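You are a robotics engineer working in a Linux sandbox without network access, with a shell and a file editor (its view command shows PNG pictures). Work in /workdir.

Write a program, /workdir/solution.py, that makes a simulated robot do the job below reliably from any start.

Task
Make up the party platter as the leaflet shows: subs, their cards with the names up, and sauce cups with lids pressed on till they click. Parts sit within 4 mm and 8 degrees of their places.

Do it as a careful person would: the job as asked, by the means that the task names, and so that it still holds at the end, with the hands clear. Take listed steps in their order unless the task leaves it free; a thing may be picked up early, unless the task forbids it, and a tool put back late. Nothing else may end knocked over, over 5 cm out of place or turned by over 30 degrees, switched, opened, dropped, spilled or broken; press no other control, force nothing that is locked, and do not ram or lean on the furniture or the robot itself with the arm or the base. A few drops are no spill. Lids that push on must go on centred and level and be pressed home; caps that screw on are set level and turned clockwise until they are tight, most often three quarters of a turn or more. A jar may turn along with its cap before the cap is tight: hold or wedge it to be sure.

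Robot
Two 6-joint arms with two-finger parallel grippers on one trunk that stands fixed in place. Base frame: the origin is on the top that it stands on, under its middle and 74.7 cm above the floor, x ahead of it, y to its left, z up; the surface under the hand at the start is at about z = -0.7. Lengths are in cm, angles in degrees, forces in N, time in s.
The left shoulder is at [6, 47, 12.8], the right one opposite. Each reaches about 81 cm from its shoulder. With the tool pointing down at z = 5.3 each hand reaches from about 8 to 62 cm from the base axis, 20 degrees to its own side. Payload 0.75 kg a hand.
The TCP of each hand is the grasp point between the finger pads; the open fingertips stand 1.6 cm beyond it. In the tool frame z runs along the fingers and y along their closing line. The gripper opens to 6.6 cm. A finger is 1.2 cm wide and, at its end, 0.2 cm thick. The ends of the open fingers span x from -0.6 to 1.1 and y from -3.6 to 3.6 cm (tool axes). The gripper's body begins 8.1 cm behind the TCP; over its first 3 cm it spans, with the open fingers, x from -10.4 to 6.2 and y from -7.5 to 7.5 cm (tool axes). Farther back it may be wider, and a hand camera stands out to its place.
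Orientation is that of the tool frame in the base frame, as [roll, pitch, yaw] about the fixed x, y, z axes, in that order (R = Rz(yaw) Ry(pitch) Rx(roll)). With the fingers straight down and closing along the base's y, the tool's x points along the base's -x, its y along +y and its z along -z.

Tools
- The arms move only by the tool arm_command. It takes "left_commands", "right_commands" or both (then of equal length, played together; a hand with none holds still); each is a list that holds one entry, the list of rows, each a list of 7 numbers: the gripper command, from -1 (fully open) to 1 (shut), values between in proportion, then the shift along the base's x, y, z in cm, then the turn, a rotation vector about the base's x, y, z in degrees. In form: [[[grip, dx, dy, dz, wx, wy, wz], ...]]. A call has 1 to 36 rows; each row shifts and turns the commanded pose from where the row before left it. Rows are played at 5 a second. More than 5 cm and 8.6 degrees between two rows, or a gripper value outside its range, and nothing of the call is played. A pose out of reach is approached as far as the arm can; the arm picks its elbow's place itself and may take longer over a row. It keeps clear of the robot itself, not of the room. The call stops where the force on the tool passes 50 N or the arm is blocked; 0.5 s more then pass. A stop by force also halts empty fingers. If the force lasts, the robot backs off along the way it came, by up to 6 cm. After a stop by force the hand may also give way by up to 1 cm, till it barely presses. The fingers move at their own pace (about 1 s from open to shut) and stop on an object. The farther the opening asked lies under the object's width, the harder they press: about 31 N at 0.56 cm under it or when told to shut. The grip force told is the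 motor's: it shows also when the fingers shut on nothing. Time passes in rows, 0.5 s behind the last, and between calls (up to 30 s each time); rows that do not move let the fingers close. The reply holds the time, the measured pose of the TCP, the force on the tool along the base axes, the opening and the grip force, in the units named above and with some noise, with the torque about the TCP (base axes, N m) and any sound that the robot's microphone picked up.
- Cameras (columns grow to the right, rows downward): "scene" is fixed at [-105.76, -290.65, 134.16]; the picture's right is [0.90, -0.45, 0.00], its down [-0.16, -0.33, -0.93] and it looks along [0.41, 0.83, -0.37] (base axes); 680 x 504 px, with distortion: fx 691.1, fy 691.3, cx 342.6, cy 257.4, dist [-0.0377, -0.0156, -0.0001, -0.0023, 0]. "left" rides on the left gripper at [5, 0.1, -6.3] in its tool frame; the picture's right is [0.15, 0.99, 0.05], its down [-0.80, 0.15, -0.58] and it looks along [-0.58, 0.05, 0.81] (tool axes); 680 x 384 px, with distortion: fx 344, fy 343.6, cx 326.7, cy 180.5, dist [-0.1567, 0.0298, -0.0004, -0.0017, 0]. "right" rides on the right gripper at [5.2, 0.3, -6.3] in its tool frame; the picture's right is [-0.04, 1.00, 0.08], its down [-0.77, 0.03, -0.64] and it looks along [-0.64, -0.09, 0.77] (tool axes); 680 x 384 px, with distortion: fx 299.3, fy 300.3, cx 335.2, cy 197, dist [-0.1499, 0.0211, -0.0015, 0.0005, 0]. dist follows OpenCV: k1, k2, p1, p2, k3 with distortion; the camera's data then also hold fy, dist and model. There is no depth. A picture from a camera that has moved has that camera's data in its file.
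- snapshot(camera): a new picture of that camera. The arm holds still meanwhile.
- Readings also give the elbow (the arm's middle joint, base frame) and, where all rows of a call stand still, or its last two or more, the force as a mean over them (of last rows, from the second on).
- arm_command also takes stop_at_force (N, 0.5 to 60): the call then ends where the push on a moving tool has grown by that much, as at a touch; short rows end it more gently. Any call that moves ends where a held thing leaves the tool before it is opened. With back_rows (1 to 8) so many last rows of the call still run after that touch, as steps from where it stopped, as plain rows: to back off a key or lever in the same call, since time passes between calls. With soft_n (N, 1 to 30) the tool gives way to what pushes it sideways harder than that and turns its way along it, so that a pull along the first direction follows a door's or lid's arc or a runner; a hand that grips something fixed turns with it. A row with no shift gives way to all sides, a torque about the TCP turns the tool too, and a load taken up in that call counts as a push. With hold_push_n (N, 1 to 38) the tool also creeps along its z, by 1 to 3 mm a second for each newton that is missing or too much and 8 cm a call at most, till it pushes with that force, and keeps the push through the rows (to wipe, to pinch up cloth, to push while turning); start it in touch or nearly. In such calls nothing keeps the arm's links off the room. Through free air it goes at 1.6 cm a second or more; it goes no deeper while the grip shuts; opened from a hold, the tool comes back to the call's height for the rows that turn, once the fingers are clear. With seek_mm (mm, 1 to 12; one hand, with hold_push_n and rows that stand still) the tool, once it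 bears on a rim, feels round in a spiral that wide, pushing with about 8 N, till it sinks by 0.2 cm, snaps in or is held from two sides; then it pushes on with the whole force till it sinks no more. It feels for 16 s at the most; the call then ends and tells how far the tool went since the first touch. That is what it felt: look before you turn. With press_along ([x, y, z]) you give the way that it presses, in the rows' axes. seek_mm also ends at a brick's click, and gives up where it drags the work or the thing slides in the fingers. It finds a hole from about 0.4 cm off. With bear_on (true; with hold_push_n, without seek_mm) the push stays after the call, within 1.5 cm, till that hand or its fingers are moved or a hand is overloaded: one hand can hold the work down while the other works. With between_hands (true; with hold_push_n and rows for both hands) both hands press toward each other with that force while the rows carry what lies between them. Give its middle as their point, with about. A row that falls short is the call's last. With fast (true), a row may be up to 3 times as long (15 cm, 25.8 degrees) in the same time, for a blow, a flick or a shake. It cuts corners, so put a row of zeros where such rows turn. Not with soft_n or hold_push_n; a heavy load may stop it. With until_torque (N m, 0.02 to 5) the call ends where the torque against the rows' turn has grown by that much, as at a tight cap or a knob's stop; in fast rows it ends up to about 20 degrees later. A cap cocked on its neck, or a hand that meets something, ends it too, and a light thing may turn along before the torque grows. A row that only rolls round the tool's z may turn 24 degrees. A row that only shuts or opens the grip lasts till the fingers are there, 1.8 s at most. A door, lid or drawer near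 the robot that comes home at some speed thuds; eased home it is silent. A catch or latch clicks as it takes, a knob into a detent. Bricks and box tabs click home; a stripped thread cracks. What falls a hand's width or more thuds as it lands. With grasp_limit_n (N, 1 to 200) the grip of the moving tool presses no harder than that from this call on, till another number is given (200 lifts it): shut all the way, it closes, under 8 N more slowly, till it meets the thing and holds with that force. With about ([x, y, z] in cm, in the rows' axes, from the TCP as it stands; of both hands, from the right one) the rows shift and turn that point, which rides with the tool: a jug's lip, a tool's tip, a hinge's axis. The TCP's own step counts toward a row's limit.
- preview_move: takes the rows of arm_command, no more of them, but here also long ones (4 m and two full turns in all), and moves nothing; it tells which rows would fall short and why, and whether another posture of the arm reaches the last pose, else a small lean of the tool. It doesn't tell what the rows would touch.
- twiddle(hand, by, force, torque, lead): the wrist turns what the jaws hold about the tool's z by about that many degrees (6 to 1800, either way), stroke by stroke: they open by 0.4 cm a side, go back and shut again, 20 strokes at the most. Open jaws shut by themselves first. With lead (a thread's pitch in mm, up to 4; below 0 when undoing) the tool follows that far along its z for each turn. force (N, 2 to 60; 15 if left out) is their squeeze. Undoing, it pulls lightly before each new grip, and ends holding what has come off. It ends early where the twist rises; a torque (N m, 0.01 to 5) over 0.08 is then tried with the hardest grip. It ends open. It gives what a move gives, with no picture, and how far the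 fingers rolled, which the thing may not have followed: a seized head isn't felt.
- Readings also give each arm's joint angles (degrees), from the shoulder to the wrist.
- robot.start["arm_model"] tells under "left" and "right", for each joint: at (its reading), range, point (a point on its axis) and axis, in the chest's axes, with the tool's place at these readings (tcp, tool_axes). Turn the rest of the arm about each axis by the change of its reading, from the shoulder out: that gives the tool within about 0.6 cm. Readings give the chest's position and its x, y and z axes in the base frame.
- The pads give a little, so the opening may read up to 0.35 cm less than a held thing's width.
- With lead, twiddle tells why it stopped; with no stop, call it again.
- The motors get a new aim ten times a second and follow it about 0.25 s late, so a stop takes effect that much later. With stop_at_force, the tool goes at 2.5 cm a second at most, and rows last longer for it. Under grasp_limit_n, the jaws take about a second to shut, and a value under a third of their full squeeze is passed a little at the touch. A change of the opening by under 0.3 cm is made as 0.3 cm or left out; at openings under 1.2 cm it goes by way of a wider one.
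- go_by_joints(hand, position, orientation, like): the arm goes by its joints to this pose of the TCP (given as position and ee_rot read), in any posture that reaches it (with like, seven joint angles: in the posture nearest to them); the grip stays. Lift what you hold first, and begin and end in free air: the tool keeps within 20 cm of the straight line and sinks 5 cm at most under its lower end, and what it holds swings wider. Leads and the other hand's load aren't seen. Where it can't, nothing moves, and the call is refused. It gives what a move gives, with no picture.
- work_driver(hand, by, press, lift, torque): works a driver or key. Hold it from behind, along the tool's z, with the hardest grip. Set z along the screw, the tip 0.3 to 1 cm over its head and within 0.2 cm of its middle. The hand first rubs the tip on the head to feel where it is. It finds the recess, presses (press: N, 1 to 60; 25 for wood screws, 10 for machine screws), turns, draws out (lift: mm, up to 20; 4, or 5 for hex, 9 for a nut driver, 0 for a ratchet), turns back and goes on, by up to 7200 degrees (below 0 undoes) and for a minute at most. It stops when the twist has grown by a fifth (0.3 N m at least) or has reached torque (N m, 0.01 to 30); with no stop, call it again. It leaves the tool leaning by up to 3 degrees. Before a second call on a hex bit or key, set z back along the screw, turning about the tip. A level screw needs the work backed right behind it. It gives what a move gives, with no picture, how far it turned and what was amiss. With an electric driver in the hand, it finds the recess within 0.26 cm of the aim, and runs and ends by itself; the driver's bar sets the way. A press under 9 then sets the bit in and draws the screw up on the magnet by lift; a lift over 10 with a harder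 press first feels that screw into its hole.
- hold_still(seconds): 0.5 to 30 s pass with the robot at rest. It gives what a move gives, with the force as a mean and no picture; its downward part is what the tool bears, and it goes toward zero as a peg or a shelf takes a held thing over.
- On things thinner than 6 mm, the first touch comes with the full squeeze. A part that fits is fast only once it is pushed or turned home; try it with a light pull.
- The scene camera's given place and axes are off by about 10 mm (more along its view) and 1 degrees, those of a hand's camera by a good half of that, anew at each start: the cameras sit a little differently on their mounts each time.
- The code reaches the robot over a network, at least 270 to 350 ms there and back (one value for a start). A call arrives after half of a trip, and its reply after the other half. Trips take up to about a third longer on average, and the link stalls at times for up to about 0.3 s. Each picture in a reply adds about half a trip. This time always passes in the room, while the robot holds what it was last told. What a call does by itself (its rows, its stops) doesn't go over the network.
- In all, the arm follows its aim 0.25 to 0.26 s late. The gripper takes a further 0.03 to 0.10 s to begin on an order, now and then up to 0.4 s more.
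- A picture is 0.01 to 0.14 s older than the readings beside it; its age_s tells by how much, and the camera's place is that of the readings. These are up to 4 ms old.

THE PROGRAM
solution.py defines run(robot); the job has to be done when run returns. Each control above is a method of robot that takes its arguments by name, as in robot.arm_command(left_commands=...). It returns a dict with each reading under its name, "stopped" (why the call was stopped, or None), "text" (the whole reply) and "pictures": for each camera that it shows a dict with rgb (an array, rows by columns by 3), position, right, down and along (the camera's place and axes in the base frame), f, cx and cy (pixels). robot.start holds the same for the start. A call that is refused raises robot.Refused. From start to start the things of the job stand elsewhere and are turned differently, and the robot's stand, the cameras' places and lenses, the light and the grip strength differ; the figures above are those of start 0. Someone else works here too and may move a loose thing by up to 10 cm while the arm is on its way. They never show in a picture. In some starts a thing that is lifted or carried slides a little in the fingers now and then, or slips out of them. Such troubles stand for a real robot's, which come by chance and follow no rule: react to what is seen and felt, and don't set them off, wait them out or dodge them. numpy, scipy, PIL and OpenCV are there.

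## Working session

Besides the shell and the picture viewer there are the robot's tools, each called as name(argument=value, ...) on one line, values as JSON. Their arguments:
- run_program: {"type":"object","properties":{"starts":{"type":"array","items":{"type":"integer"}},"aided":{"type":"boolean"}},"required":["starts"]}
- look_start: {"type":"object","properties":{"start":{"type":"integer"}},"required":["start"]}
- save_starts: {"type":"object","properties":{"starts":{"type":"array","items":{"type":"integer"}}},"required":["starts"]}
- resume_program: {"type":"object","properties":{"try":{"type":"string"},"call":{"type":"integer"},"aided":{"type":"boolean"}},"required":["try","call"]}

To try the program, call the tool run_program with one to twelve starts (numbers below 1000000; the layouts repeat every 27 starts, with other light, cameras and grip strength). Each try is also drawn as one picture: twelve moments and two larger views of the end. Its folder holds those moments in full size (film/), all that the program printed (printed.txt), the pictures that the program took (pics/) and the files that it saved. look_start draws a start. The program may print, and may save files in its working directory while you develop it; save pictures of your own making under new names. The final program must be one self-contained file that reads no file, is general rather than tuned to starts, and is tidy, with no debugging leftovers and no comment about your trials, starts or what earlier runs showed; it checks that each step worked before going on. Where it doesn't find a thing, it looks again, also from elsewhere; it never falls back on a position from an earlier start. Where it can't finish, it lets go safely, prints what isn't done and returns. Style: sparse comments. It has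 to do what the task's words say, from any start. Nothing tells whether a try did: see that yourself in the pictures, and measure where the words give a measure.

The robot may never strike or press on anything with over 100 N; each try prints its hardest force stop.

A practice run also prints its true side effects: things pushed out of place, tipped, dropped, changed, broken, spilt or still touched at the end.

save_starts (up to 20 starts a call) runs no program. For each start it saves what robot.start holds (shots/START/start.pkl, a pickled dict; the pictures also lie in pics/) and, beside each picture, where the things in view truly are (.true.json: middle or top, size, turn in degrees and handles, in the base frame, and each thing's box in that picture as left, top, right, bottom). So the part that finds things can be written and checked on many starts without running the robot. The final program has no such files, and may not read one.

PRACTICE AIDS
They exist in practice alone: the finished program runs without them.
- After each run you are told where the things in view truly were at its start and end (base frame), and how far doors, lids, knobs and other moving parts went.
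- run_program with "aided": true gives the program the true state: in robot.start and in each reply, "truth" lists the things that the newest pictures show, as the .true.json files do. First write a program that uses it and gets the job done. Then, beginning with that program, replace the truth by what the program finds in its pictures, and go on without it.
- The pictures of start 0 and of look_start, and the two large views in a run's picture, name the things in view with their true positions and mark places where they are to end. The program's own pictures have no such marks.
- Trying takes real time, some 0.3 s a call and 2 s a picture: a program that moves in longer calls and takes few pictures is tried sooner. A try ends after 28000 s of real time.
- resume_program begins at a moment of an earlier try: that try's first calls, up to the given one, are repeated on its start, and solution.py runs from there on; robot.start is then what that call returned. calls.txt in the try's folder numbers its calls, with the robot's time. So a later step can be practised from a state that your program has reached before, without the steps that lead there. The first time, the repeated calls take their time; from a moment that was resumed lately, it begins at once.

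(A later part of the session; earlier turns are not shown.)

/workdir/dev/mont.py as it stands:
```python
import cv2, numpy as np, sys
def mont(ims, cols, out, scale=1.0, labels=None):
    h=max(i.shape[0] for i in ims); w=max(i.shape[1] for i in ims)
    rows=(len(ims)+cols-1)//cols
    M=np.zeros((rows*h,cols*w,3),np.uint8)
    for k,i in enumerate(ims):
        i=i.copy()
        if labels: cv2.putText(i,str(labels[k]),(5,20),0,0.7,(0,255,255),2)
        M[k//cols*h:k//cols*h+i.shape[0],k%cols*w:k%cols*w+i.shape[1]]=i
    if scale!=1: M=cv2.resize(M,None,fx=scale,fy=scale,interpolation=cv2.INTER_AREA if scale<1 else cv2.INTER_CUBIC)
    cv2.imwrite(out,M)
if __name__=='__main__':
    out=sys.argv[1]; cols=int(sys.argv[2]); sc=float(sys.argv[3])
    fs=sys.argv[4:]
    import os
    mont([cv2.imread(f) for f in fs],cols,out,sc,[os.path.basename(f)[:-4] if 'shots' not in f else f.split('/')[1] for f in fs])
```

run_program(starts=[228,229,230,231,232,233,234,235,236,237,238,239])

```text
start 228: the program ran to its end; ended at 1459 s after 731 calls; force stops 0; side effects: none; picture: runs/055_start228/film.png
truly, at the start (base frame, cm): party platter middle [37.2, 4.8, 0.0], turned -88.0 degrees; ham sub middle [28.9, 36.7, 2.9], turned 84.0 degrees; ham sub middle [43.8, 36.4, 2.9], turned -76.0 degrees; ham card middle [44.3, -20.0, 3.5], turned 84.0 degrees; turkey sub middle [34.6, 28.3, 2.9], turned 77.0 degrees; turkey sub middle [53.2, 38.9, 2.1], turned 64.0 degrees; turkey card middle [49.0, -20.4, 3.5], turned 84.0 degrees; veggie sub middle [25.2, 26.8, 2.9], turned 37.0 degrees; veggie sub middle [14.8, 28.4, 1.7], turned -38.0 degrees; veggie card middle [39.6, -19.5, 3.5], turned 84.0 degrees; marinara sauce cup middle [29.3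, -25.5, 0.9], turned -132.0 degrees; garlic sauce cup middle [29.0, -45.5, 0.9], turned -79.0 degrees; pesto sauce cup middle [13.2, -0.8, 0.9], turned -169.0 degrees; honey mustard sauce cup middle [15.9, -13.5, 0.9], turned 70.0 degrees; sauce lid middle [21.9, -37.5, -0.4], turned -86.0 degrees; sauce lid middle [34.7, -32.1, -0.4], turned -89.0 degrees
truly, at the end (base frame, cm): party platter middle [37.1, 4.6, 0.0], turned -89.0 degrees; ham sub middle [35.5, 14.9, 2.1], turned 92.0 degrees; ham sub middle [42.9, 15.1, 2.1], turned -88.0 degrees; ham card middle [48.2, 15.1, 3.5], turned 91.0 degrees; turkey sub middle [43.2, 4.8, 2.1], turned -89.0 degrees; turkey sub middle [35.8, 4.4, 2.1], turned -89.0 degrees; turkey card middle [48.2, 4.9, 3.5], turned 91.0 degrees; veggie sub middle [36.2, -5.6, 2.1], turned 91.0 degrees; veggie sub middle [43.4, -5.5, 2.1], turned 91.0 degrees; veggie card middle [48.3, -5.4, 3.5], turned -89.0 degrees; marinara sauce cup middle [28.1, 16.0, 1.3], turned 57.0 degrees; garlic sauce cup middle [28.2, 8.1, 1.3], turned -31.0 degrees; pesto sauce cup middle [28.1, 0.5, 1.3], turned -131.0 degrees; honey mustard sauce cup middle [28.5, -7.3, 1.3], turned 33.0 degrees; sauce lid middle [28.1, 16.0, 3.0], turned 156.0 degrees; sauce lid middle [28.2, 8.1, 3.0], turned -58.0 degrees
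The platter is made up.

start 229: the program ran to its end; ended at 1458 s after 694 calls; force stops 0; side effects: none; picture: runs/055_start229/film.png
truly, at the start (base frame, cm): party platter middle [38.6, 0.7, 0.3], turned -96.0 degrees; ham sub middle [19.3, 28.3, 1.9], turned 158.0 degrees; ham sub middle [57.5, 36.5, 1.9], turned -118.0 degrees; ham card middle [38.5, -26.0, 3.7], turned -119.0 degrees; turkey sub middle [29.0, 43.0, 3.2], turned 105.0 degrees; turkey sub middle [34.0, 26.8, 3.2], turned -91.0 degrees; turkey card middle [46.6, -30.5, 3.7], turned 61.0 degrees; veggie sub middle [58.4, 27.4, 1.9], turned -10.0 degrees; veggie sub middle [42.2, 38.2, 3.2], turned 31.0 degrees; veggie card middle [42.5, -28.2, 3.7], turned -119.0 degrees; marinara sauce cup middle [27.4, -35.4, 1.2], turned 38.0 degrees; garlic sauce cup middle [13.5, -12.0, 1.2], turned 147.0 degrees; pesto sauce cup middle [20.1, -25.2, 1.2], turned -8.0 degrees; honey mustard sauce cup middle [10.9, 1.1, 1.2], turned -113.0 degrees; sauce lid middle [28.1, -20.9, -0.1], turned 92.0 degrees; sauce lid middle [40.2, -45.1, -0.1], turned 52.0 degrees
truly, at the end (base frame, cm): party platter middle [38.6, 0.6, 0.3], turned -96.0 degrees; ham sub middle [45.6, 10.1, 2.3], turned 84.0 degrees; ham sub middle [38.5, 10.9, 2.3], turned 84.0 degrees; ham card middle [50.2, 9.6, 3.7], turned -96.0 degrees; turkey sub middle [37.5, 0.7, 2.3], turned 84.0 degrees; turkey sub middle [44.6, -0.2, 2.3], turned 84.0 degrees; turkey card middle [49.5, -0.5, 3.7], turned -96.0 degrees; veggie sub middle [43.5, -10.0, 2.3], turned -96.0 degrees; veggie sub middle [36.3, -9.3, 2.3], turned 84.0 degrees; veggie card middle [48.5, -10.4, 3.7], turned 84.0 degrees; marinara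 sauce cup middle [31.2, 12.9, 1.6], turned -103.0 degrees; garlic sauce cup middle [30.1, 5.2, 1.6], turned 120.0 degrees; pesto sauce cup middle [29.6, -2.2, 1.6], turned -21.0 degrees; honey mustard sauce cup middle [28.7, -10.0, 1.6], turned -126.0 degrees; sauce lid middle [28.7, -10.0, 3.2], turned 94.0 degrees; sauce lid middle [29.6, -2.2, 3.2], turned 107.0 degrees
Trying again: the ham sub wasn't between the fingers
The platter is made up.

start 230: the program ran to its end; ended at 1585 s after 758 calls; force stops 0; side effects: none; picture: runs/055_start230/film.png
truly, at the start (base frame, cm): party platter middle [39.6, 10.6, 0.4], turned -97.0 degrees; ham sub middle [33.0, 39.5, 3.4], turned -95.0 degrees; ham sub middle [42.6, 47.5, 3.4], turned -95.0 degrees; ham card middle [39.8, -15.4, 4.0], turned -111.0 degrees; turkey sub middle [30.6, 53.4, 3.4], turned -54.0 degrees; turkey sub middle [53.2, 41.1, 3.4], turned 1.0 degrees; turkey card middle [44.3, -17.1, 4.0], turned -111.0 degrees; veggie sub middle [53.5, 31.9, 3.4], turned 81.0 degrees; veggie sub middle [20.0, 33.3, 2.1], turned -158.0 degrees; veggie card middle [48.8, -18.8, 4.0], turned 69.0 degrees; marinara sauce cup middle [1.7, -20.0, 1.3], turned 162.0 degrees; garlic sauce cup middle [25.3, -13.1, 1.3], turned -174.0 degrees; pesto sauce cup middle [14.0, -8.7, 1.3], turned 98.0 degrees; honey mustard sauce cup middle [32.0, -28.4, 1.3], turned 77.0 degrees; sauce lid middle [15.9, -35.3, 0.0], turned -99.0 degrees; sauce lid middle [46.3, -41.7, 0.0], turned 37.0 degrees
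truly, at the end (base frame, cm): party platter middle [39.6, 10.6, 0.4], turned -97.0 degrees; ham sub middle [47.0, 20.4, 2.5], turned -97.0 degrees; ham sub middle [39.6, 21.2, 2.5], turned 83.0 degrees; ham card middle [52.5, 19.7, 4.0], turned -97.0 degrees; turkey sub middle [45.8, 9.9, 2.5], turned -97.0 degrees; turkey sub middle [38.3, 10.7, 2.5], turned -97.0 degrees; turkey card middle [51.3, 9.3, 4.0], turned -97.0 degrees; veggie sub middle [44.4, -0.7, 2.5], turned -97.0 degrees; veggie sub middle [37.0, 0.2, 2.5], turned 83.0 degrees; veggie card middle [49.7, -1.2, 4.0], turned 83.0 degrees; marinara sauce cup middle [31.9, 23.4, 1.8], turned -24.0 degrees; garlic sauce cup middle [30.9, 15.6, 1.8], turned 75.0 degrees; pesto sauce cup middle [30.0, 7.7, 1.8], turned 128.0 degrees; honey mustard sauce cup middle [29.0, -0.1, 1.8], turned 64.0 degrees; sauce lid middle [30.0, 7.7, 3.5], turned 45.0 degrees; sauce lid middle [30.9, 15.6, 3.5], turned -113.0 degrees
Trying again: stopped in row 5 (left hand): the held thing left the tool; the commanded pose is now the measured one
Trying again: the marinara cup doesn't sit right
The platter is made up.

start 231: the program ran to its end; ended at 1555 s after 769 calls; force stops 0; side effects: none; picture: runs/055_start231/film.png
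truly, at the start (base frame, cm): party platter middle [37.0, 12.2, 0.5], turned -92.0 degrees; ham sub middle [36.1, 53.1, 3.3], turned -170.0 degrees; ham sub middle [20.3, 34.3, 2.9], turned 159.0 degrees; ham card middle [55.5, -14.5, 3.8], turned 96.0 degrees; turkey sub middle [17.7, 15.3, 2.1], turned -144.0 degrees; turkey sub middle [25.0, 52.6, 3.3], turned -112.0 degrees; turkey card middle [51.0, -15.0, 3.8], turned 96.0 degrees; veggie sub middle [55.8, 42.7, 2.7], turned -22.0 degrees; veggie sub middle [30.4, 38.0, 3.3], turned -71.0 degrees; veggie card middle [46.5, -15.5, 3.8], turned 96.0 degrees; marinara sauce cup middle [33.6, -22.2, 1.4], turned 52.0 degrees; garlic sauce cup middle [31.7, -15.8, 1.4], turned -71.0 degrees; pesto sauce cup middle [10.3, 1.0, 1.4], turned -43.0 degrees; honey mustard sauce cup middle [21.1, -14.5, 1.4], turned 53.0 degrees; sauce lid middle [9.6, -26.9, 0.2], turned 39.0 degrees; sauce lid middle [63.3, -17.6, 0.2], turned 26.0 degrees
truly, at the end (base frame, cm): party platter middle [37.2, 11.6, 0.5], turned -93.0 degrees; ham sub middle [36.4, 21.5, 2.5], turned 87.0 degrees; ham sub middle [43.5, 21.2, 2.5], turned 87.0 degrees; ham card middle [48.0, 20.9, 3.8], turned 87.0 degrees; turkey sub middle [43.1, 11.4, 2.5], turned -92.0 degrees; turkey sub middle [36.0, 11.6, 2.5], turned -93.0 degrees; turkey card middle [47.8, 11.0, 3.8], turned 87.0 degrees; veggie sub middle [35.5, 1.7, 2.5], turned -93.0 degrees; veggie sub middle [42.4, 1.6, 2.5], turned -93.0 degrees; veggie card middle [47.4, 1.3, 3.8], turned 87.0 degrees; marinara sauce cup middle [29.2, 23.0, 1.8], turned 103.0 degrees; garlic sauce cup middle [28.9, 15.5, 1.8], turned 121.0 degrees; pesto sauce cup middle [28.4, 8.4, 1.8], turned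 -46.0 degrees; honey mustard sauce cup middle [28.0, 0.7, 1.8], turned 34.0 degrees; sauce lid middle [29.2, 23.0, 3.4], turned 81.0 degrees; sauce lid middle [28.0, 0.7, 3.4], turned 172.0 degrees
Trying again: the honey mustard cup doesn't sit right
The platter is made up.

start 232: the program ran to its end; ended at 1486 s after 736 calls; force stops 0; side effects: none; picture: runs/055_start232/film.png
truly, at the start (base frame, cm): party platter middle [31.2, -19.5, 0.4], turned -175.0 degrees; ham sub middle [13.3, 7.2, 2.0], turned -101.0 degrees; ham sub middle [18.5, 25.6, 3.2], turned -117.0 degrees; ham card middle [50.4, -34.5, 3.6], turned 109.0 degrees; turkey sub middle [28.0, 21.2, 3.2], turned 23.0 degrees; turkey sub middle [34.0, 29.4, 3.2], turned -129.0 degrees; turkey card middle [42.2, -37.4, 3.6], turned 109.0 degrees; veggie sub middle [39.8, 12.3, 3.2], turned -97.0 degrees; veggie sub middle [31.0, 9.2, 3.2], turned -160.0 degrees; veggie card middle [46.3, -35.9, 3.6], turned 109.0 degrees; marinara sauce cup middle [37.1, -55.3, 1.3], turned -98.0 degrees; garlic sauce cup middle [44.5, -59.7, 1.3], turned 75.0 degrees; pesto sauce cup middle [30.6, -37.9, 1.3], turned 17.0 degrees; honey mustard sauce cup middle [47.7, -49.5, 1.3], turned -54.0 degrees; sauce lid middle [32.9, -63.3, 0.1], turned 78.0 degrees; sauce lid middle [59.0, -63.9, 0.1], turned -71.0 degrees
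truly, at the end (base frame, cm): party platter middle [31.3, -19.5, 0.4], turned -175.0 degrees; ham sub middle [40.7, -17.4, 2.4], turned -175.0 degrees; ham sub middle [41.2, -24.2, 2.4], turned -175.0 degrees; ham card middle [41.6, -28.8, 3.6], turned -175.0 degrees; turkey sub middle [31.8, -25.1, 2.4], turned -175.0 degrees; turkey sub middle [31.2, -18.3, 2.4], turned 5.0 degrees; turkey card middle [32.3, -29.8, 3.6], turned -175.0 degrees; veggie sub middle [22.3, -25.8, 2.4], turned -175.0 degrees; veggie sub middle [21.9, -19.2, 2.4], turned 5.0 degrees; veggie card middle [22.8, -30.6, 3.6], turned -175.0 degrees; marinara sauce cup middle [41.3, -10.5, 1.7], turned -10.0 degrees; garlic sauce cup middle [34.1, -11.2, 1.7], turned 147.0 degrees; pesto sauce cup middle [27.0, -11.8, 1.7], turned 8.0 degrees; honey mustard sauce cup middle [20.1, -12.2, 1.7], turned -4.0 degrees; sauce lid middle [41.3, -10.5, 3.2], turned 171.0 degrees; sauce lid middle [34.1, -11.2, 3.2], turned 10.0 degrees
The platter is made up.

start 233: the program ran to its end; ended at 1366 s after 694 calls; force stops 0; side effects: none; picture: runs/055_start233/film.png
truly, at the start (base frame, cm): party platter middle [37.7, -2.7, 0.3], turned -107.0 degrees; ham sub middle [15.3, 23.1, 1.7], turned 159.0 degrees; ham sub middle [21.6, 35.1, 2.9], turned 168.0 degrees; ham card middle [52.0, -28.9, 3.3], turned 111.0 degrees; turkey sub middle [32.7, 44.9, 2.9], turned -17.0 degrees; turkey sub middle [45.1, 28.4, 2.9], turned 168.0 degrees; turkey card middle [44.2, -31.9, 3.3], turned -69.0 degrees; veggie sub middle [58.5, 35.7, 1.7], turned -96.0 degrees; veggie sub middle [19.3, 10.4, 1.7], turned 144.0 degrees; veggie card middle [48.1, -30.4, 3.3], turned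 -69.0 degrees; marinara sauce cup middle [13.8, -15.4, 1.1], turned 115.0 degrees; garlic sauce cup middle [22.6, -44.0, 1.1], turned 165.0 degrees; pesto sauce cup middle [42.5, -40.9, 1.1], turned -120.0 degrees; honey mustard sauce cup middle [34.9, -41.6, 1.1], turned 74.0 degrees; sauce lid middle [30.2, -34.9, -0.1], turned 159.0 degrees; sauce lid middle [3.4, -22.5, -0.1], turned 123.0 degrees
truly, at the end (base frame, cm): party platter middle [37.7, -2.7, 0.3], turned -107.0 degrees; ham sub middle [39.3, 6.1, 2.1], turned 73.0 degrees; ham sub middle [45.3, 4.3, 2.1], turned -107.0 degrees; ham card middle [49.7, 3.1, 3.3], turned -107.0 degrees; turkey sub middle [42.7, -4.3, 2.1], turned 73.0 degrees; turkey sub middle [36.5, -2.4, 2.1], turned 73.0 degrees; turkey card middle [47.3, -5.7, 3.3], turned -107.0 degrees; veggie sub middle [34.1, -11.2, 2.1], turned -107.0 degrees; veggie sub middle [40.1, -13.0, 2.1], turned -108.0 degrees; veggie card middle [44.6, -14.3, 3.3], turned 73.0 degrees; marinara sauce cup middle [33.0, 9.3, 1.4], turned 14.0 degrees; garlic sauce cup middle [31.3, 2.8, 1.4], turned -51.0 degrees; pesto sauce cup middle [29.2, -3.7, 1.4], turned -114.0 degrees; honey mustard sauce cup middle [27.1, -10.2, 1.4], turned 102.0 degrees; sauce lid middle [29.2, -3.7, 2.9], turned 179.0 degrees; sauce lid middle [31.3, 2.8, 2.9], turned 61.0 degrees
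The platter is made up.

start 234: the program ran to its end; ended at 1634 s after 791 calls; force stops 0; side effects: none; picture: runs/055_start234/film.png
truly, at the start (base frame, cm): party platter middle [38.7, 16.0, 0.7], turned -90.0 degrees; ham sub middle [24.0, 42.0, 3.3], turned 173.0 degrees; ham sub middle [40.2, 41.9, 3.7], turned 120.0 degrees; ham card middle [42.5, -10.2, 4.2], turned -101.0 degrees; turkey sub middle [44.0, 53.4, 3.7], turned 35.0 degrees; turkey sub middle [54.4, 52.8, 3.2], turned 174.0 degrees; turkey card middle [47.2, -11.2, 4.2], turned 79.0 degrees; veggie sub middle [52.7, 41.4, 3.4], turned -64.0 degrees; veggie sub middle [20.9, 51.8, 2.4], turned 118.0 degrees; veggie card middle [52.0, -12.1, 4.2], turned -101.0 degrees; marinara sauce cup middle [42.4, -20.1, 1.6], turned 41.0 degrees; garlic sauce cup middle [15.9, 10.3, 1.6], turned 92.0 degrees; pesto sauce cup middle [32.9, -6.4, 1.6], turned 13.0 degrees; honey mustard sauce cup middle [9.2, -21.1, 1.6], turned -180.0 degrees; sauce lid middle [20.2, -28.9, 0.3], turned -122.0 degrees; sauce lid middle [12.5, -9.0, 0.3], turned -10.0 degrees
truly, at the end (base frame, cm): party platter middle [38.7, 16.0, 0.7], turned -90.0 degrees; ham sub middle [44.9, 26.5, 2.8], turned 89.0 degrees; ham sub middle [37.4, 26.6, 2.8], turned 89.0 degrees; ham card middle [49.8, 26.5, 4.2], turned -90.0 degrees; turkey sub middle [44.8, 16.1, 2.8], turned -90.0 degrees; turkey sub middle [37.3, 16.0, 2.8], turned 90.0 degrees; turkey card middle [50.0, 16.0, 4.2], turned 89.0 degrees; veggie sub middle [44.8, 5.5, 2.8], turned -90.0 degrees; veggie sub middle [37.3, 5.7, 2.8], turned 89.0 degrees; veggie card middle [50.2, 5.4, 4.2], turned -90.0 degrees; marinara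 sauce cup middle [29.6, 27.9, 2.1], turned 132.0 degrees; garlic sauce cup middle [29.4, 20.1, 2.1], turned 130.0 degrees; pesto sauce cup middle [29.4, 12.1, 2.1], turned 27.0 degrees; honey mustard sauce cup middle [29.5, 4.2, 2.1], turned 142.0 degrees; sauce lid middle [29.4, 20.1, 3.8], turned 38.0 degrees; sauce lid middle [29.6, 27.9, 3.8], turned 42.0 degrees
Trying again: the marinara cup doesn't sit right
Trying again: the lid of the garlic cup didn't click
The platter is made up.

start 235: the program ran to its end; ended at 1452 s after 689 calls; force stops 0; side effects: none; picture: runs/055_start235/film.png
truly, at the start (base frame, cm): party platter middle [41.1, 6.1, 0.6], turned -93.0 degrees; ham sub middle [18.7, 22.5, 2.1], turned -45.0 degrees; ham sub middle [42.3, 52.5, 2.1], turned 174.0 degrees; ham card middle [49.1, -20.0, 3.7], turned -84.0 degrees; turkey sub middle [37.5, 39.9, 3.2], turned 172.0 degrees; turkey sub middle [20.4, 41.6, 2.1], turned -124.0 degrees; turkey card middle [44.8, -20.5, 3.7], turned -84.0 degrees; veggie sub middle [49.1, 32.5, 3.2], turned -57.0 degrees; veggie sub middle [31.7, 28.8, 3.2], turned -162.0 degrees; veggie card middle [40.6, -21.0, 3.7], turned 96.0 degrees; marinara sauce cup middle [24.1, -16.2, 1.4], turned 153.0 degrees; garlic sauce cup middle [26.7, -35.5, 1.4], turned 83.0 degrees; pesto sauce cup middle [3.9, -29.6, 1.4], turned 37.0 degrees; honey mustard sauce cup middle [55.7, -28.8, 1.4], turned 102.0 degrees; sauce lid middle [16.1, 4.1, 0.2], turned 56.0 degrees; sauce lid middle [33.0, -13.3, 0.2], turned -158.0 degrees
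truly, at the end (base frame, cm): party platter middle [41.0, 6.0, 0.6], turned -93.0 degrees; ham sub middle [47.1, 14.9, 2.5], turned -94.0 degrees; ham sub middle [40.5, 15.3, 2.5], turned 87.0 degrees; ham card middle [51.6, 14.6, 3.7], turned -94.0 degrees; turkey sub middle [46.4, 5.8, 2.5], turned -94.0 degrees; turkey sub middle [39.9, 6.0, 2.5], turned 87.0 degrees; turkey card middle [51.2, 5.4, 3.7], turned -93.0 degrees; veggie sub middle [39.4, -3.1, 2.5], turned -94.0 degrees; veggie sub middle [45.9, -3.6, 2.5], turned -94.0 degrees; veggie card middle [50.2, -3.8, 3.7], turned -93.0 degrees; marinara sauce cup middle [33.6, 17.0, 1.8], turned -77.0 degrees; garlic sauce cup middle [33.3, 10.1, 1.8], turned -85.0 degrees; pesto sauce cup middle [32.9, 2.8, 1.8], turned 101.0 degrees; honey mustard sauce cup middle [32.4, -4.0, 1.8], turned 121.0 degrees; sauce lid middle [33.6, 17.0, 3.3], turned 90.0 degrees; sauce lid middle [32.9, 2.8, 3.3], turned -154.0 degrees
Trying again: the marinara cup doesn't sit right
Trying again: the fingers don't get round the sauce lid
The platter is made up.

start 236: the program ran to its end; ended at 1645 s after 802 calls; force stops 0; side effects: none; picture: runs/055_start236/film.png
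truly, at the start (base frame, cm): party platter middle [32.9, -8.2, 0.2], turned -88.0 degrees; ham sub middle [44.1, 20.3, 3.0], turned -176.0 degrees; ham sub middle [29.3, 42.0, 1.8], turned -167.0 degrees; ham card middle [45.5, -30.4, 3.5], turned 98.0 degrees; turkey sub middle [18.8, 15.8, 3.0], turned 54.0 degrees; turkey sub middle [45.9, 37.2, 2.6], turned 165.0 degrees; turkey card middle [49.9, -29.8, 3.5], turned 98.0 degrees; veggie sub middle [28.5, 21.7, 3.0], turned 82.0 degrees; veggie sub middle [17.2, 26.0, 3.0], turned -15.0 degrees; veggie card middle [41.1, -31.1, 3.5], turned 98.0 degrees; marinara sauce cup middle [43.2, -39.8, 1.0], turned -69.0 degrees; garlic sauce cup middle [27.9, -30.4, 1.0], turned -80.0 degrees; pesto sauce cup middle [49.4, -41.9, 1.0], turned 174.0 degrees; sauce lid middle [34.2, -43.2, -0.2], turned -128.0 degrees; sauce lid middle [51.4, -57.1, -0.2], turned 130.0 degrees; sauce lid middle [37.9, -59.0, -0.2], turned 119.0 degrees
truly, at the end (base frame, cm): party platter middle [32.9, -8.1, 0.2], turned -88.0 degrees; ham sub middle [31.4, 1.6, 2.2], turned 92.0 degrees; ham sub middle [38.4, 1.7, 2.2], turned 92.0 degrees; ham card middle [42.7, 1.8, 3.5], turned -88.0 degrees; turkey sub middle [38.6, -8.0, 2.2], turned -87.0 degrees; turkey sub middle [31.7, -8.1, 2.2], turned 92.0 degrees; turkey card middle [43.3, -7.6, 3.5], turned 92.0 degrees; veggie sub middle [32.1, -17.8, 2.2], turned 92.0 degrees; veggie sub middle [39.0, -17.5, 2.2], turned -88.0 degrees; veggie card middle [44.0, -17.4, 3.5], turned 92.0 degrees; marinara sauce cup middle [24.1, 2.6, 1.4], turned -6.0 degrees; garlic sauce cup middle [24.4, -4.8, 1.4], turned -62.0 degrees; pesto sauce cup middle [24.7, -12.0, 1.4], turned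 -140.0 degrees; honey mustard sauce cup middle [24.9, -19.6, 1.4], turned -105.0 degrees; sauce lid middle [24.4, -4.8, 3.0], turned -80.0 degrees; sauce lid middle [24.1, 2.6, 3.0], turned -160.0 degrees
Trying again: the veggie sub wasn't gripped
The platter is made up.

start 237: the program ran to its end; ended at 1480 s after 739 calls; force stops 0; side effects: none; picture: runs/055_start237/film.png
truly, at the start (base frame, cm): party platter middle [39.5, -4.8, 0.1], turned -85.0 degrees; ham sub middle [32.4, 37.2, 2.9], turned 98.0 degrees; ham sub middle [22.9, 33.1, 2.9], turned -166.0 degrees; ham card middle [53.9, -28.8, 3.7], turned 90.0 degrees; turkey sub middle [36.7, 21.0, 2.9], turned -85.0 degrees; turkey sub middle [57.1, 28.6, 1.8], turned 57.0 degrees; turkey card middle [49.0, -28.8, 3.7], turned 90.0 degrees; veggie sub middle [46.5, 39.9, 2.9], turned 15.0 degrees; veggie sub middle [17.5, 11.5, 1.8], turned -14.0 degrees; veggie card middle [58.7, -28.8, 3.7], turned 90.0 degrees; marinara sauce cup middle [19.5, -9.3, 1.0], turned 71.0 degrees; garlic sauce cup middle [46.5, -53.1, 1.0], turned 138.0 degrees; pesto sauce cup middle [10.4, -17.6, 1.0], turned 4.0 degrees; honey mustard sauce cup middle [37.0, -41.5, 1.0], turned -113.0 degrees; sauce lid middle [11.2, -28.4, -0.3], turned 87.0 degrees; sauce lid middle [59.2, -45.7, -0.3], turned 151.0 degrees
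truly, at the end (base frame, cm): party platter middle [39.5, -4.8, 0.1], turned -85.0 degrees; ham sub middle [37.4, 5.6, 2.2], turned 95.0 degrees; ham sub middle [44.9, 6.2, 2.2], turned 95.0 degrees; ham card middle [50.1, 6.7, 3.7], turned 95.0 degrees; turkey sub middle [45.9, -4.4, 2.2], turned 95.0 degrees; turkey sub middle [38.3, -5.0, 2.2], turned 95.0 degrees; turkey card middle [50.9, -3.9, 3.7], turned 95.0 degrees; veggie sub middle [39.1, -15.6, 2.2], turned -85.0 degrees; veggie sub middle [46.7, -14.9, 2.2], turned -85.0 degrees; veggie card middle [51.8, -14.5, 3.7], turned 95.0 degrees; marinara sauce cup middle [29.5, 6.2, 1.4], turned 37.0 degrees; garlic sauce cup middle [30.0, -1.8, 1.4], turned -166.0 degrees; pesto sauce cup middle [30.7, -9.6, 1.4], turned -29.0 degrees; honey mustard sauce cup middle [31.3, -17.7, 1.4], turned -85.0 degrees; sauce lid middle [31.3, -17.7, 3.2], turned 84.0 degrees; sauce lid middle [29.5, 6.2, 3.2], turned -150.0 degrees
Trying again: the fingers don't get round the turkey card
The platter is made up.

start 238: the program ran to its end; ended at 319 s after 159 calls; force stops 0; side effects: none; picture: runs/055_start238/film.png
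truly, at the start (base frame, cm): party platter middle [42.2, 10.8, 0.0], turned -97.0 degrees; ham sub middle [22.2, 24.4, 1.4], turned 175.0 degrees; ham sub middle [36.6, 71.0, 1.6], turned 14.0 degrees; ham card middle [35.7, -9.5, 3.1], turned -114.0 degrees; turkey sub middle [27.4, 43.9, 2.7], turned -5.0 degrees; turkey sub middle [58.0, 48.1, 1.4], turned -25.0 degrees; turkey card middle [39.5, -11.2, 3.1], turned -114.0 degrees; veggie sub middle [47.8, 40.4, 2.7], turned 74.0 degrees; veggie sub middle [33.8, 35.9, 2.7], turned -85.0 degrees; veggie card middle [43.3, -12.9, 3.1], turned 66.0 degrees; marinara sauce cup middle [20.4, 2.4, 0.8], turned -150.0 degrees; garlic sauce cup middle [36.0, -18.8, 0.8], turned 63.0 degrees; pesto sauce cup middle [43.7, -26.7, 0.8], turned 21.0 degrees; honey mustard sauce cup middle [60.2, -18.3, 0.8], turned 49.0 degrees; sauce lid middle [18.2, -17.7, -0.4], turned 41.0 degrees; sauce lid middle [36.7, -34.9, -0.4], turned -117.0 degrees
truly, at the end (base frame, cm): party platter middle [42.2, 10.8, 0.0], turned -96.0 degrees; ham sub middle [48.5, 19.2, 1.8], turned 83.0 degrees; ham sub middle [36.6, 71.0, 1.6], turned 14.0 degrees; ham card middle [35.7, -9.5, 3.1], turned -114.0 degrees; turkey sub middle [27.4, 43.9, 2.7], turned -5.0 degrees; turkey sub middle [58.0, 48.1, 1.4], turned -25.0 degrees; turkey card middle [39.5, -11.2, 3.1], turned -114.0 degrees; veggie sub middle [47.8, 40.4, 2.7], turned 74.0 degrees; veggie sub middle [33.8, 35.9, 2.7], turned -85.0 degrees; veggie card middle [43.3, -12.9, 3.1], turned 66.0 degrees; marinara sauce cup middle [20.4, 2.4, 0.8], turned -150.0 degrees; garlic sauce cup middle [36.0, -18.8, 0.8], turned 63.0 degrees; pesto sauce cup middle [43.7, -26.7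, 0.8], turned 21.0 degrees; honey mustard sauce cup middle [60.2, -18.3, 0.8], turned 49.0 degrees; sauce lid middle [18.2, -17.7, -0.4], turned 41.0 degrees; sauce lid middle [36.7, -34.9, -0.4], turned -117.0 degrees
Trying again: there is no way to take the ham sub
Trying again: there is no way to take the ham sub
Trying again: there is no way to take the ham sub
Trying again: there is no way to take the ham sub
Trying again: there is no way to take the ham sub
Trying again: there is no way to take the ham sub
Trying again: there is no way to take the ham sub
Trying again: there is no way to take the ham sub
Trying again: there is no way to take the ham sub
Trying again: there is no way to take the ham sub
Trying again: there is no way to take the ham sub
Trying again: there is no way to take the ham sub
Stopping: the ham sub couldn't be put in place
Not done: ham sub, turkey sub, turkey sub, veggie sub, veggie sub, ham card, turkey card, veggie card, marinara cup, garlic cup, pesto cup, honey mustard cup, lid of the marinara cup, lid of the garlic cup, lid of the pesto cup, lid of the honey mustard cup

start 239: the program ran to its end; ended at 1660 s after 802 calls; force stops 0; side effects: none; picture: runs/055_start239/film.png
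truly, at the start (base frame, cm): party platter middle [38.4, -19.6, 0.6], turned -90.0 degrees; ham sub middle [33.1, 31.6, 2.3], turned 11.0 degrees; ham sub middle [14.9, 14.6, 2.3], turned -77.0 degrees; ham card middle [39.7, -45.4, 4.1], turned 101.0 degrees; turkey sub middle [49.0, 17.4, 3.0], turned -15.0 degrees; turkey sub middle [45.8, 26.9, 3.1], turned -25.0 degrees; turkey card middle [35.1, -46.3, 4.1], turned 101.0 degrees; veggie sub middle [40.9, 9.2, 3.5], turned -35.0 degrees; veggie sub middle [26.7, 17.1, 3.5], turned -80.0 degrees; veggie card middle [44.4, -44.5, 4.1], turned 101.0 degrees; marinara sauce cup middle [7.7, -25.7, 1.5], turned 12.0 degrees; garlic sauce cup middle [19.2, -55.8, 1.5], turned -46.0 degrees; pesto sauce cup middle [15.3, -7.5, 1.5], turned -99.0 degrees; honey mustard sauce cup middle [59.9, -49.6, 1.5], turned 148.0 degrees; sauce lid middle [30.9, -66.5, 0.3], turned -68.0 degrees; sauce lid middle [53.1, -67.0, 0.3], turned -33.0 degrees
truly, at the end (base frame, cm): party platter middle [38.4, -19.6, 0.6], turned -90.0 degrees; ham sub middle [37.2, -9.2, 2.7], turned 90.0 degrees; ham sub middle [44.4, -9.3, 2.7], turned -90.0 degrees; ham card middle [49.7, -9.3, 4.1], turned 90.0 degrees; turkey sub middle [44.5, -19.5, 2.7], turned -90.0 degrees; turkey sub middle [37.2, -19.5, 2.7], turned -90.0 degrees; turkey card middle [49.5, -19.6, 4.1], turned -91.0 degrees; veggie sub middle [44.3, -29.8, 2.7], turned -90.0 degrees; veggie sub middle [37.0, -29.9, 2.7], turned -90.0 degrees; veggie card middle [49.8, -29.8, 4.1], turned -90.0 degrees; garlic sauce cup middle [29.4, -15.7, 2.0], turned -46.0 degrees; pesto sauce cup middle [29.4, -23.5, 2.0], turned -136.0 degrees; honey mustard sauce cup middle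 [29.3, -31.3, 2.0], turned -137.0 degrees; sauce lid middle [29.4, -15.7, 3.6], turned 6.0 degrees; sauce lid middle [29.4, -23.5, 3.6], turned 42.0 degrees; sauce lid middle [29.3, -31.3, 3.6], turned -152.0 degrees
The platter is made up.
```

View /workdir/runs/055_start238/film.png

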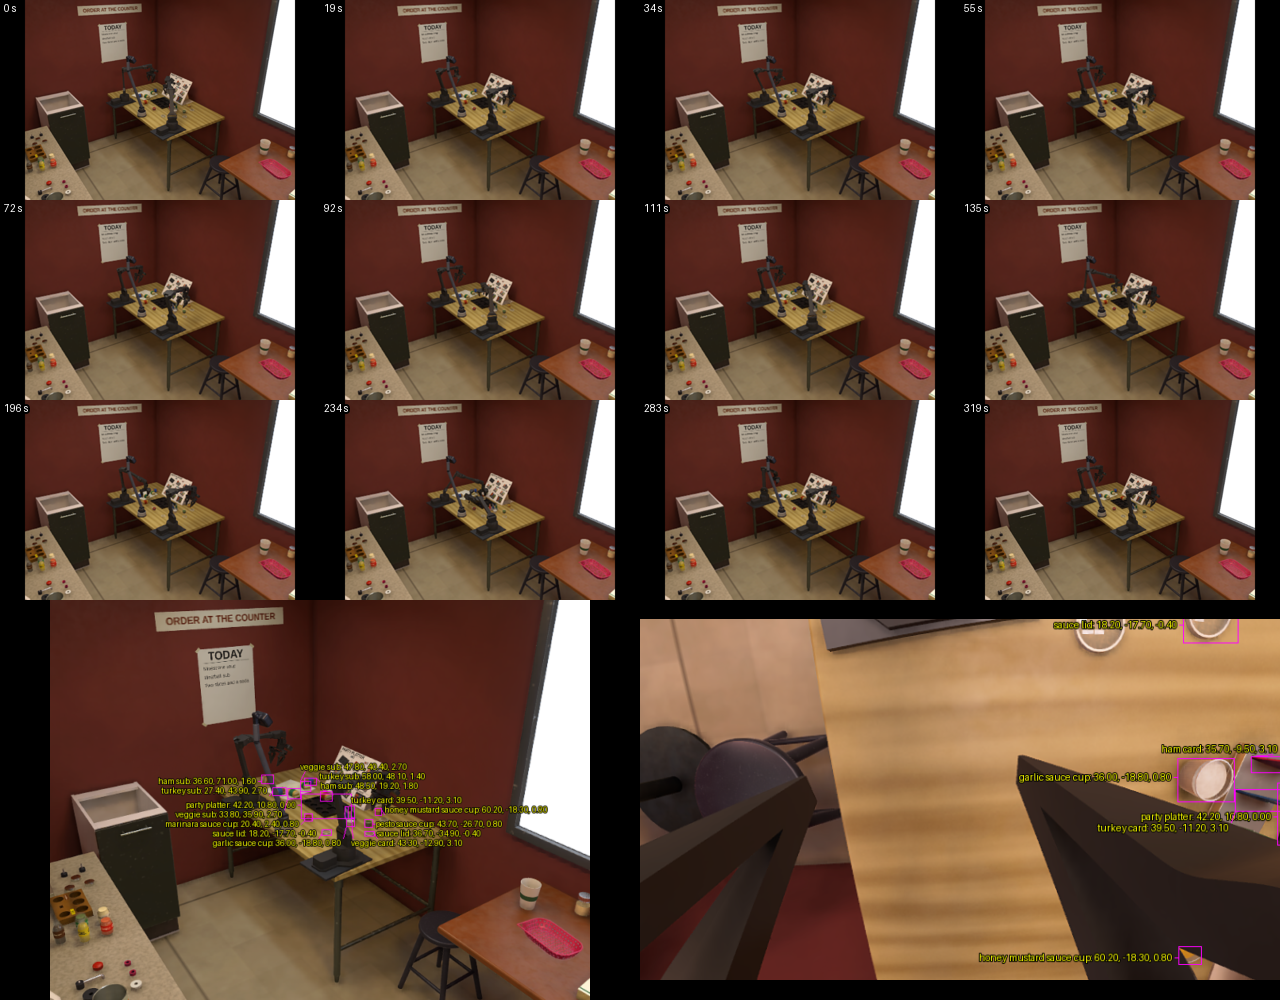

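```bash
cd /workdir && ls runs/055_start238/pics | grep png | sort -n | tail -22 | tr '\n' ' '; cat dev/replay.py; ls runs/055_start238; f=""; for s in 228 229 230 231 232 233 234 235 236 237 239; do f="$f runs/055_start$s/pics/$(ls runs/055_start$s/pics | grep png | grep -v scene | sort -n | tail -1)"; done; python3 dev/mont.py /tmp/m.png 3 0.62 $f runs/055_start238/pics/$(ls runs/055_start238/pics | grep png | grep -v scene | sort -n | tail -1)
```

```text
124_left.png 126_left.png 128_left.png 131_left.png 135_left.png 137_left.png 149_right.png 150_left.png 159_left.png 160_right.png 164_left.png 166_left.png 169_left.png 171_left.png 173_left.png 176_left.png 178_left.png 180_left.png 183_left.png 185_left.png 187_left.png 190_left.png from common import *
import re
class Replay:
    class Refused(Exception): pass
    def __init__(s,run):
        s.run=run; s.lines=[l for l in open(f'/workdir/runs/{run}/log.txt')]; s.k=0
        p=f'/workdir/runs/{run}/start.pkl'
        s.start=pickle.load(open(p if os.path.exists(p) else f'/workdir/shots/{run.split("start")[1]}/start.pkl','rb'))
        s.files={}
        for h in HANDS:
            shots=[k for k,l in enumerate(s.lines) if l.split()[1]=='snapshot' and h in l]
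            files=sorted(glob.glob(f'/workdir/runs/{run}/pics/*_{h}.png'),key=lambda f:int(os.path.basename(f).split('_')[0]))
            s.files.update(zip(shots,files[-len(shots):]))
    def arm_command(s,**k):
        if s.k not in s.files:
            s.last={'text':'','stopped':None}
            for a,v in re.findall(r'((?:left|right)_[a-z_ ]+): (\[[^\]]*\]|[-\d.]+)',s.lines[s.k]): s.last[a]=json.loads(v)
            s.k+=1
        return s.last
    def snapshot(s,camera):
        while s.k not in s.files: s.k+=1; assert s.k<len(s.lines)
        f=s.files[s.k]; s.k+=1; assert camera in f
        j=json.load(open(f[:-3]+'json')); j['rgb']=cv2.imread(f)[...,::-1]
        return {'pictures':{camera:j}}
calls.txt
film
film.png
pics
printed.txt
solution.py
```

View /tmp/m.png

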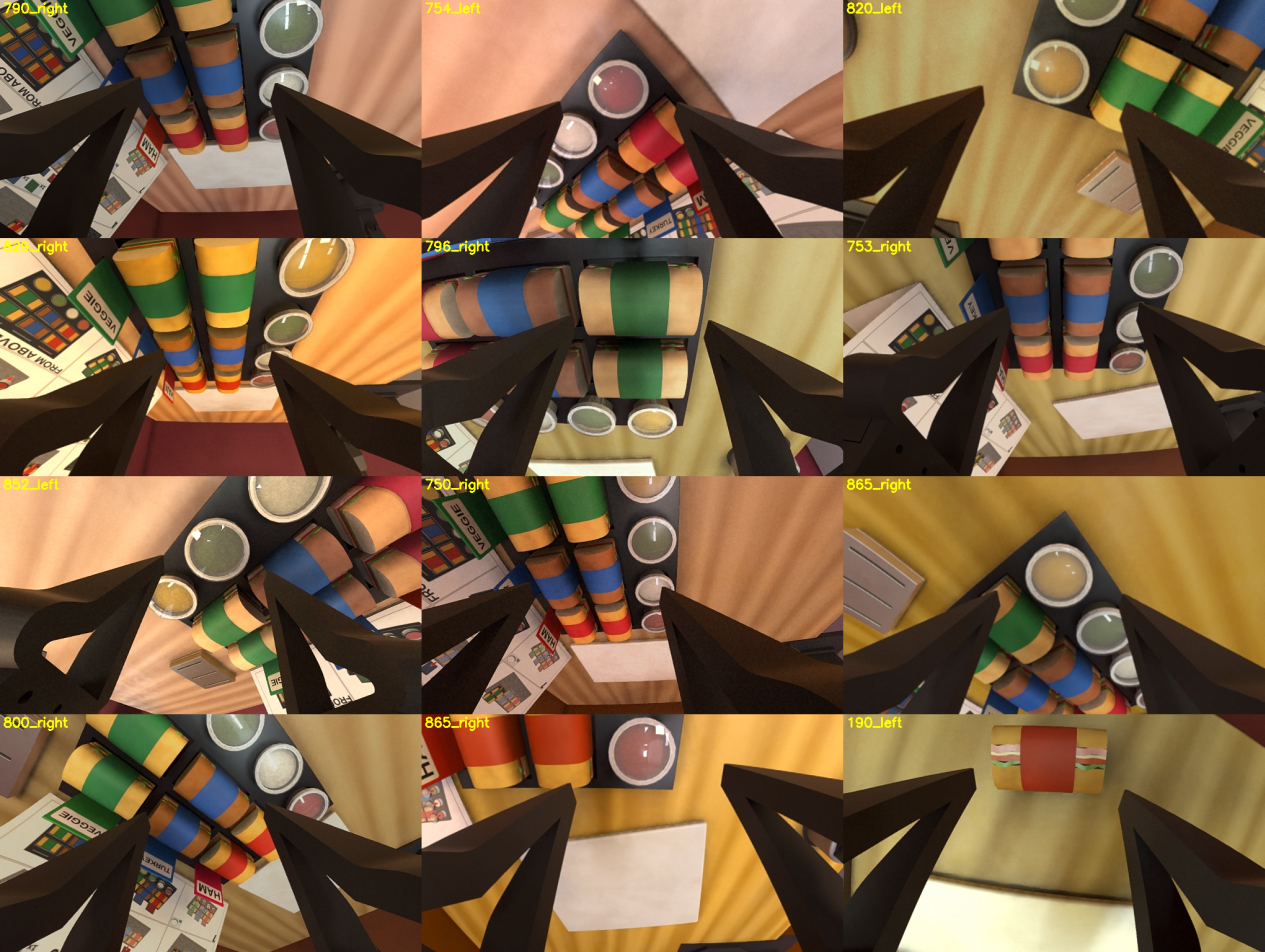

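```bash
cd /workdir && sed -n '/^class Sub/,/^class Card/p' src/e_parts.py; ./build.sh
```

```text
class Sub(Coloured):
    HALF, BAND = (4.2, 2.65, 2.55), 1.96
    LOOSE, REACHES = (1, 1, 1, 8, 12, 15), (13, 9, 6, 4)
    SQUEEZE, STANDOFF, BROADSIDE, PLAY = 3.6, 5.0, 3, (0.6, 0.6, 0.6, 8, 5, 5)
    LIFTING, SEATING = np.repeat([0, 1.5], 80), np.repeat([0, np.inf], 80)
    SECTION, NORMALS = loaf(144)
    WRAPPED = (SECTION[:, 2] > 0) | (np.abs(SECTION[:, 1]) > 1.8)

    def solid(self):
        return Solid(self.T @ pose(R=rot_y(90)), self.half[::-1], 1.5 * self.scale)

    def grasps(self):
        return np.array([pinch((0, 0, 0), rot_x(roll) @ downward(0, pitch), 0.6 if roll % 90 else 1.1)
                         for roll in (0, 90, 22, -22) for pitch in range(-180, 180, 9)])

    def rests(self):
        lying = [[(self.half[2] + z, rot_z(yaw) @ rot_x(roll)) for z in (0, 1.2) for yaw in range(first, first + 90, 18)]
                 for first in (0, 90) for roll in (0, 180)]
        return lying + [[(self.half[0] + z, rot_z(yaw) @ rot_y(90)) for z in (0, 1.2) for yaw in range(0, 360, 45)]]

    def faces(self):
        if abs(self.T[2, 0]) > 0.7:
            return [self.T @ pose(R=rot_x(roll)) for roll in range(0, 360, 30)]
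        level = rot_z(bearing(self.T[:3, 0])) @ rot_y(-np.degrees(np.arcsin(self.T[2, 0])))
        return [pose(self.at, level @ rot_x(roll + lean)) for roll in range(0, 360, 90) for lean in (0, 25, -25)]

    def patches(self):
        along = np.repeat([-3.8, -2.6, -1.4, 0, 1.4, 2.6, 3.8], 12)
        return (np.tile(self.SECTION[::12], (7, 1)) + along[:, None] * [1, 0, 0], np.tile(self.NORMALS[::12], (7, 1)),
                (np.abs(along) < self.BAND) & np.tile(self.WRAPPED[::12], 7))

    def model(self, view, eye):
        eye, x = eye / self.scale, np.array([self.BAND, 0, 0])
        facing = np.sum(unit(eye - self.SECTION) * self.NORMALS, 1)
        every = 4 if eye @ eye > 150 else 2
        seen = np.flatnonzero((facing * self.WRAPPED)[::every] > 0.2) * every
        band = [Edges(self.SECTION[seen] + s * x, np.cross(x, self.NORMALS[seen]), -s * x) for s in (1, -1)]
        for k in np.flatnonzero((facing * np.roll(facing, 1) < 0) & self.WRAPPED):
            band.append(Edges.line(self.SECTION[k] - x, self.SECTION[k] + x, -self.NORMALS[k], 8, 0.1))
        for k in np.flatnonzero((self.WRAPPED != np.roll(self.WRAPPED, 1)) & (facing > 0.3)):
            band.append(Edges.line(self.SECTION[k] - x, self.SECTION[k] + x, self.SECTION[k] * [0, 1, 0], 8, 0.1))
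        return [(Edges.join(band).scaled(self.scale), view.layer(tinted, self.flavour), 35, "tint"),
                (self.filling(eye), view.layer(leafy), 12, "step")]

    def filling(self, eye):
        """The line on which lettuce lies on tomato, as far as it faces the eye."""
        line = Edges.rectangle((0, 0, 0.12), self.HALF[:2], 3.0)
        line = line[(line.facing(eye) > 0.3) & (np.abs(line.points[:, 0]) > self.BAND + 0.3)]
        return Edges(line.points * self.scale, line.along, UP)

    def flipped(self, views, T):
        votes = []
        for view in views:
            line = self.filling(apply(inv(T), view.T[:3, 3]) / self.scale).points
            if len(line):
                green, seen = view.probe(view.layer(lettuce), apply(T, line[:, None] + np.outer((0.2, -0.62), UP)))
                votes += list(np.tanh((green[:, 1] - green[:, 0]) / 50)[seen.all(1)])
        return np.sum(votes) / (len(votes) + 1)

    def model_in_grip(self, axis, width):
        squash = pose(R=np.eye(3) - (1 - width / (2 * self.half[1])) * np.outer(axis, axis))
        return lambda view, eye: [(edges.placed(squash), *rest) for edges, *rest in self.model(view, eye)]


def upright_frame(half_width, low, high, y, density=4):
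    return Edges.rectangle((0, (low + high) / 2, -y), (half_width, (high - low) / 2), density).placed(pose(R=rot_x(90)))


class Card(Coloured):
```

run_program(starts=[238], aided=true)

```text
start 238: the program ran to its end; ended at 322 s after 162 calls; force stops 0; side effects: none; picture: runs/056_start238/film.png
truly, at the start (base frame, cm): party platter middle [42.2, 10.8, 0.0], turned -97.0 degrees; ham sub middle [22.2, 24.4, 1.4], turned 175.0 degrees; ham sub middle [36.6, 71.0, 1.6], turned 14.0 degrees; ham card middle [35.7, -9.5, 3.1], turned -114.0 degrees; turkey sub middle [27.4, 43.9, 2.7], turned -5.0 degrees; turkey sub middle [58.0, 48.1, 1.4], turned -25.0 degrees; turkey card middle [39.5, -11.2, 3.1], turned -114.0 degrees; veggie sub middle [47.8, 40.4, 2.7], turned 74.0 degrees; veggie sub middle [33.8, 35.9, 2.7], turned -85.0 degrees; veggie card middle [43.3, -12.9, 3.1], turned 66.0 degrees; marinara sauce cup middle [20.4, 2.4, 0.8], turned -150.0 degrees; garlic sauce cup middle [36.0, -18.8, 0.8], turned 63.0 degrees; pesto sauce cup middle [43.7, -26.7, 0.8], turned 21.0 degrees; honey mustard sauce cup middle [60.2, -18.3, 0.8], turned 49.0 degrees; sauce lid middle [18.2, -17.7, -0.4], turned 41.0 degrees; sauce lid middle [36.7, -34.9, -0.4], turned -117.0 degrees
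truly, at the end (base frame, cm): party platter middle [42.2, 10.8, 0.0], turned -97.0 degrees; ham sub middle [48.3, 19.3, 1.8], turned 83.0 degrees; ham sub middle [36.6, 71.0, 1.6], turned 14.0 degrees; ham card middle [35.7, -9.5, 3.1], turned -114.0 degrees; turkey sub middle [27.4, 43.9, 2.7], turned -5.0 degrees; turkey sub middle [58.0, 48.1, 1.4], turned -25.0 degrees; turkey card middle [39.5, -11.2, 3.1], turned -114.0 degrees; veggie sub middle [47.8, 40.4, 2.7], turned 74.0 degrees; veggie sub middle [33.8, 35.9, 2.7], turned -85.0 degrees; veggie card middle [43.3, -12.9, 3.1], turned 66.0 degrees; marinara sauce cup middle [20.4, 2.4, 0.8], turned -150.0 degrees; garlic sauce cup middle [36.0, -18.8, 0.8], turned 63.0 degrees; pesto sauce cup middle [43.7, -26.7, 0.8], turned 21.0 degrees; honey mustard sauce cup middle [60.2, -18.3, 0.8], turned 49.0 degrees; sauce lid middle [18.2, -17.7, -0.4], turned 41.0 degrees; sauce lid middle [36.7, -34.9, -0.4], turned -117.0 degrees
Not done: ham sub, turkey sub, turkey sub, veggie sub, veggie sub, ham
```

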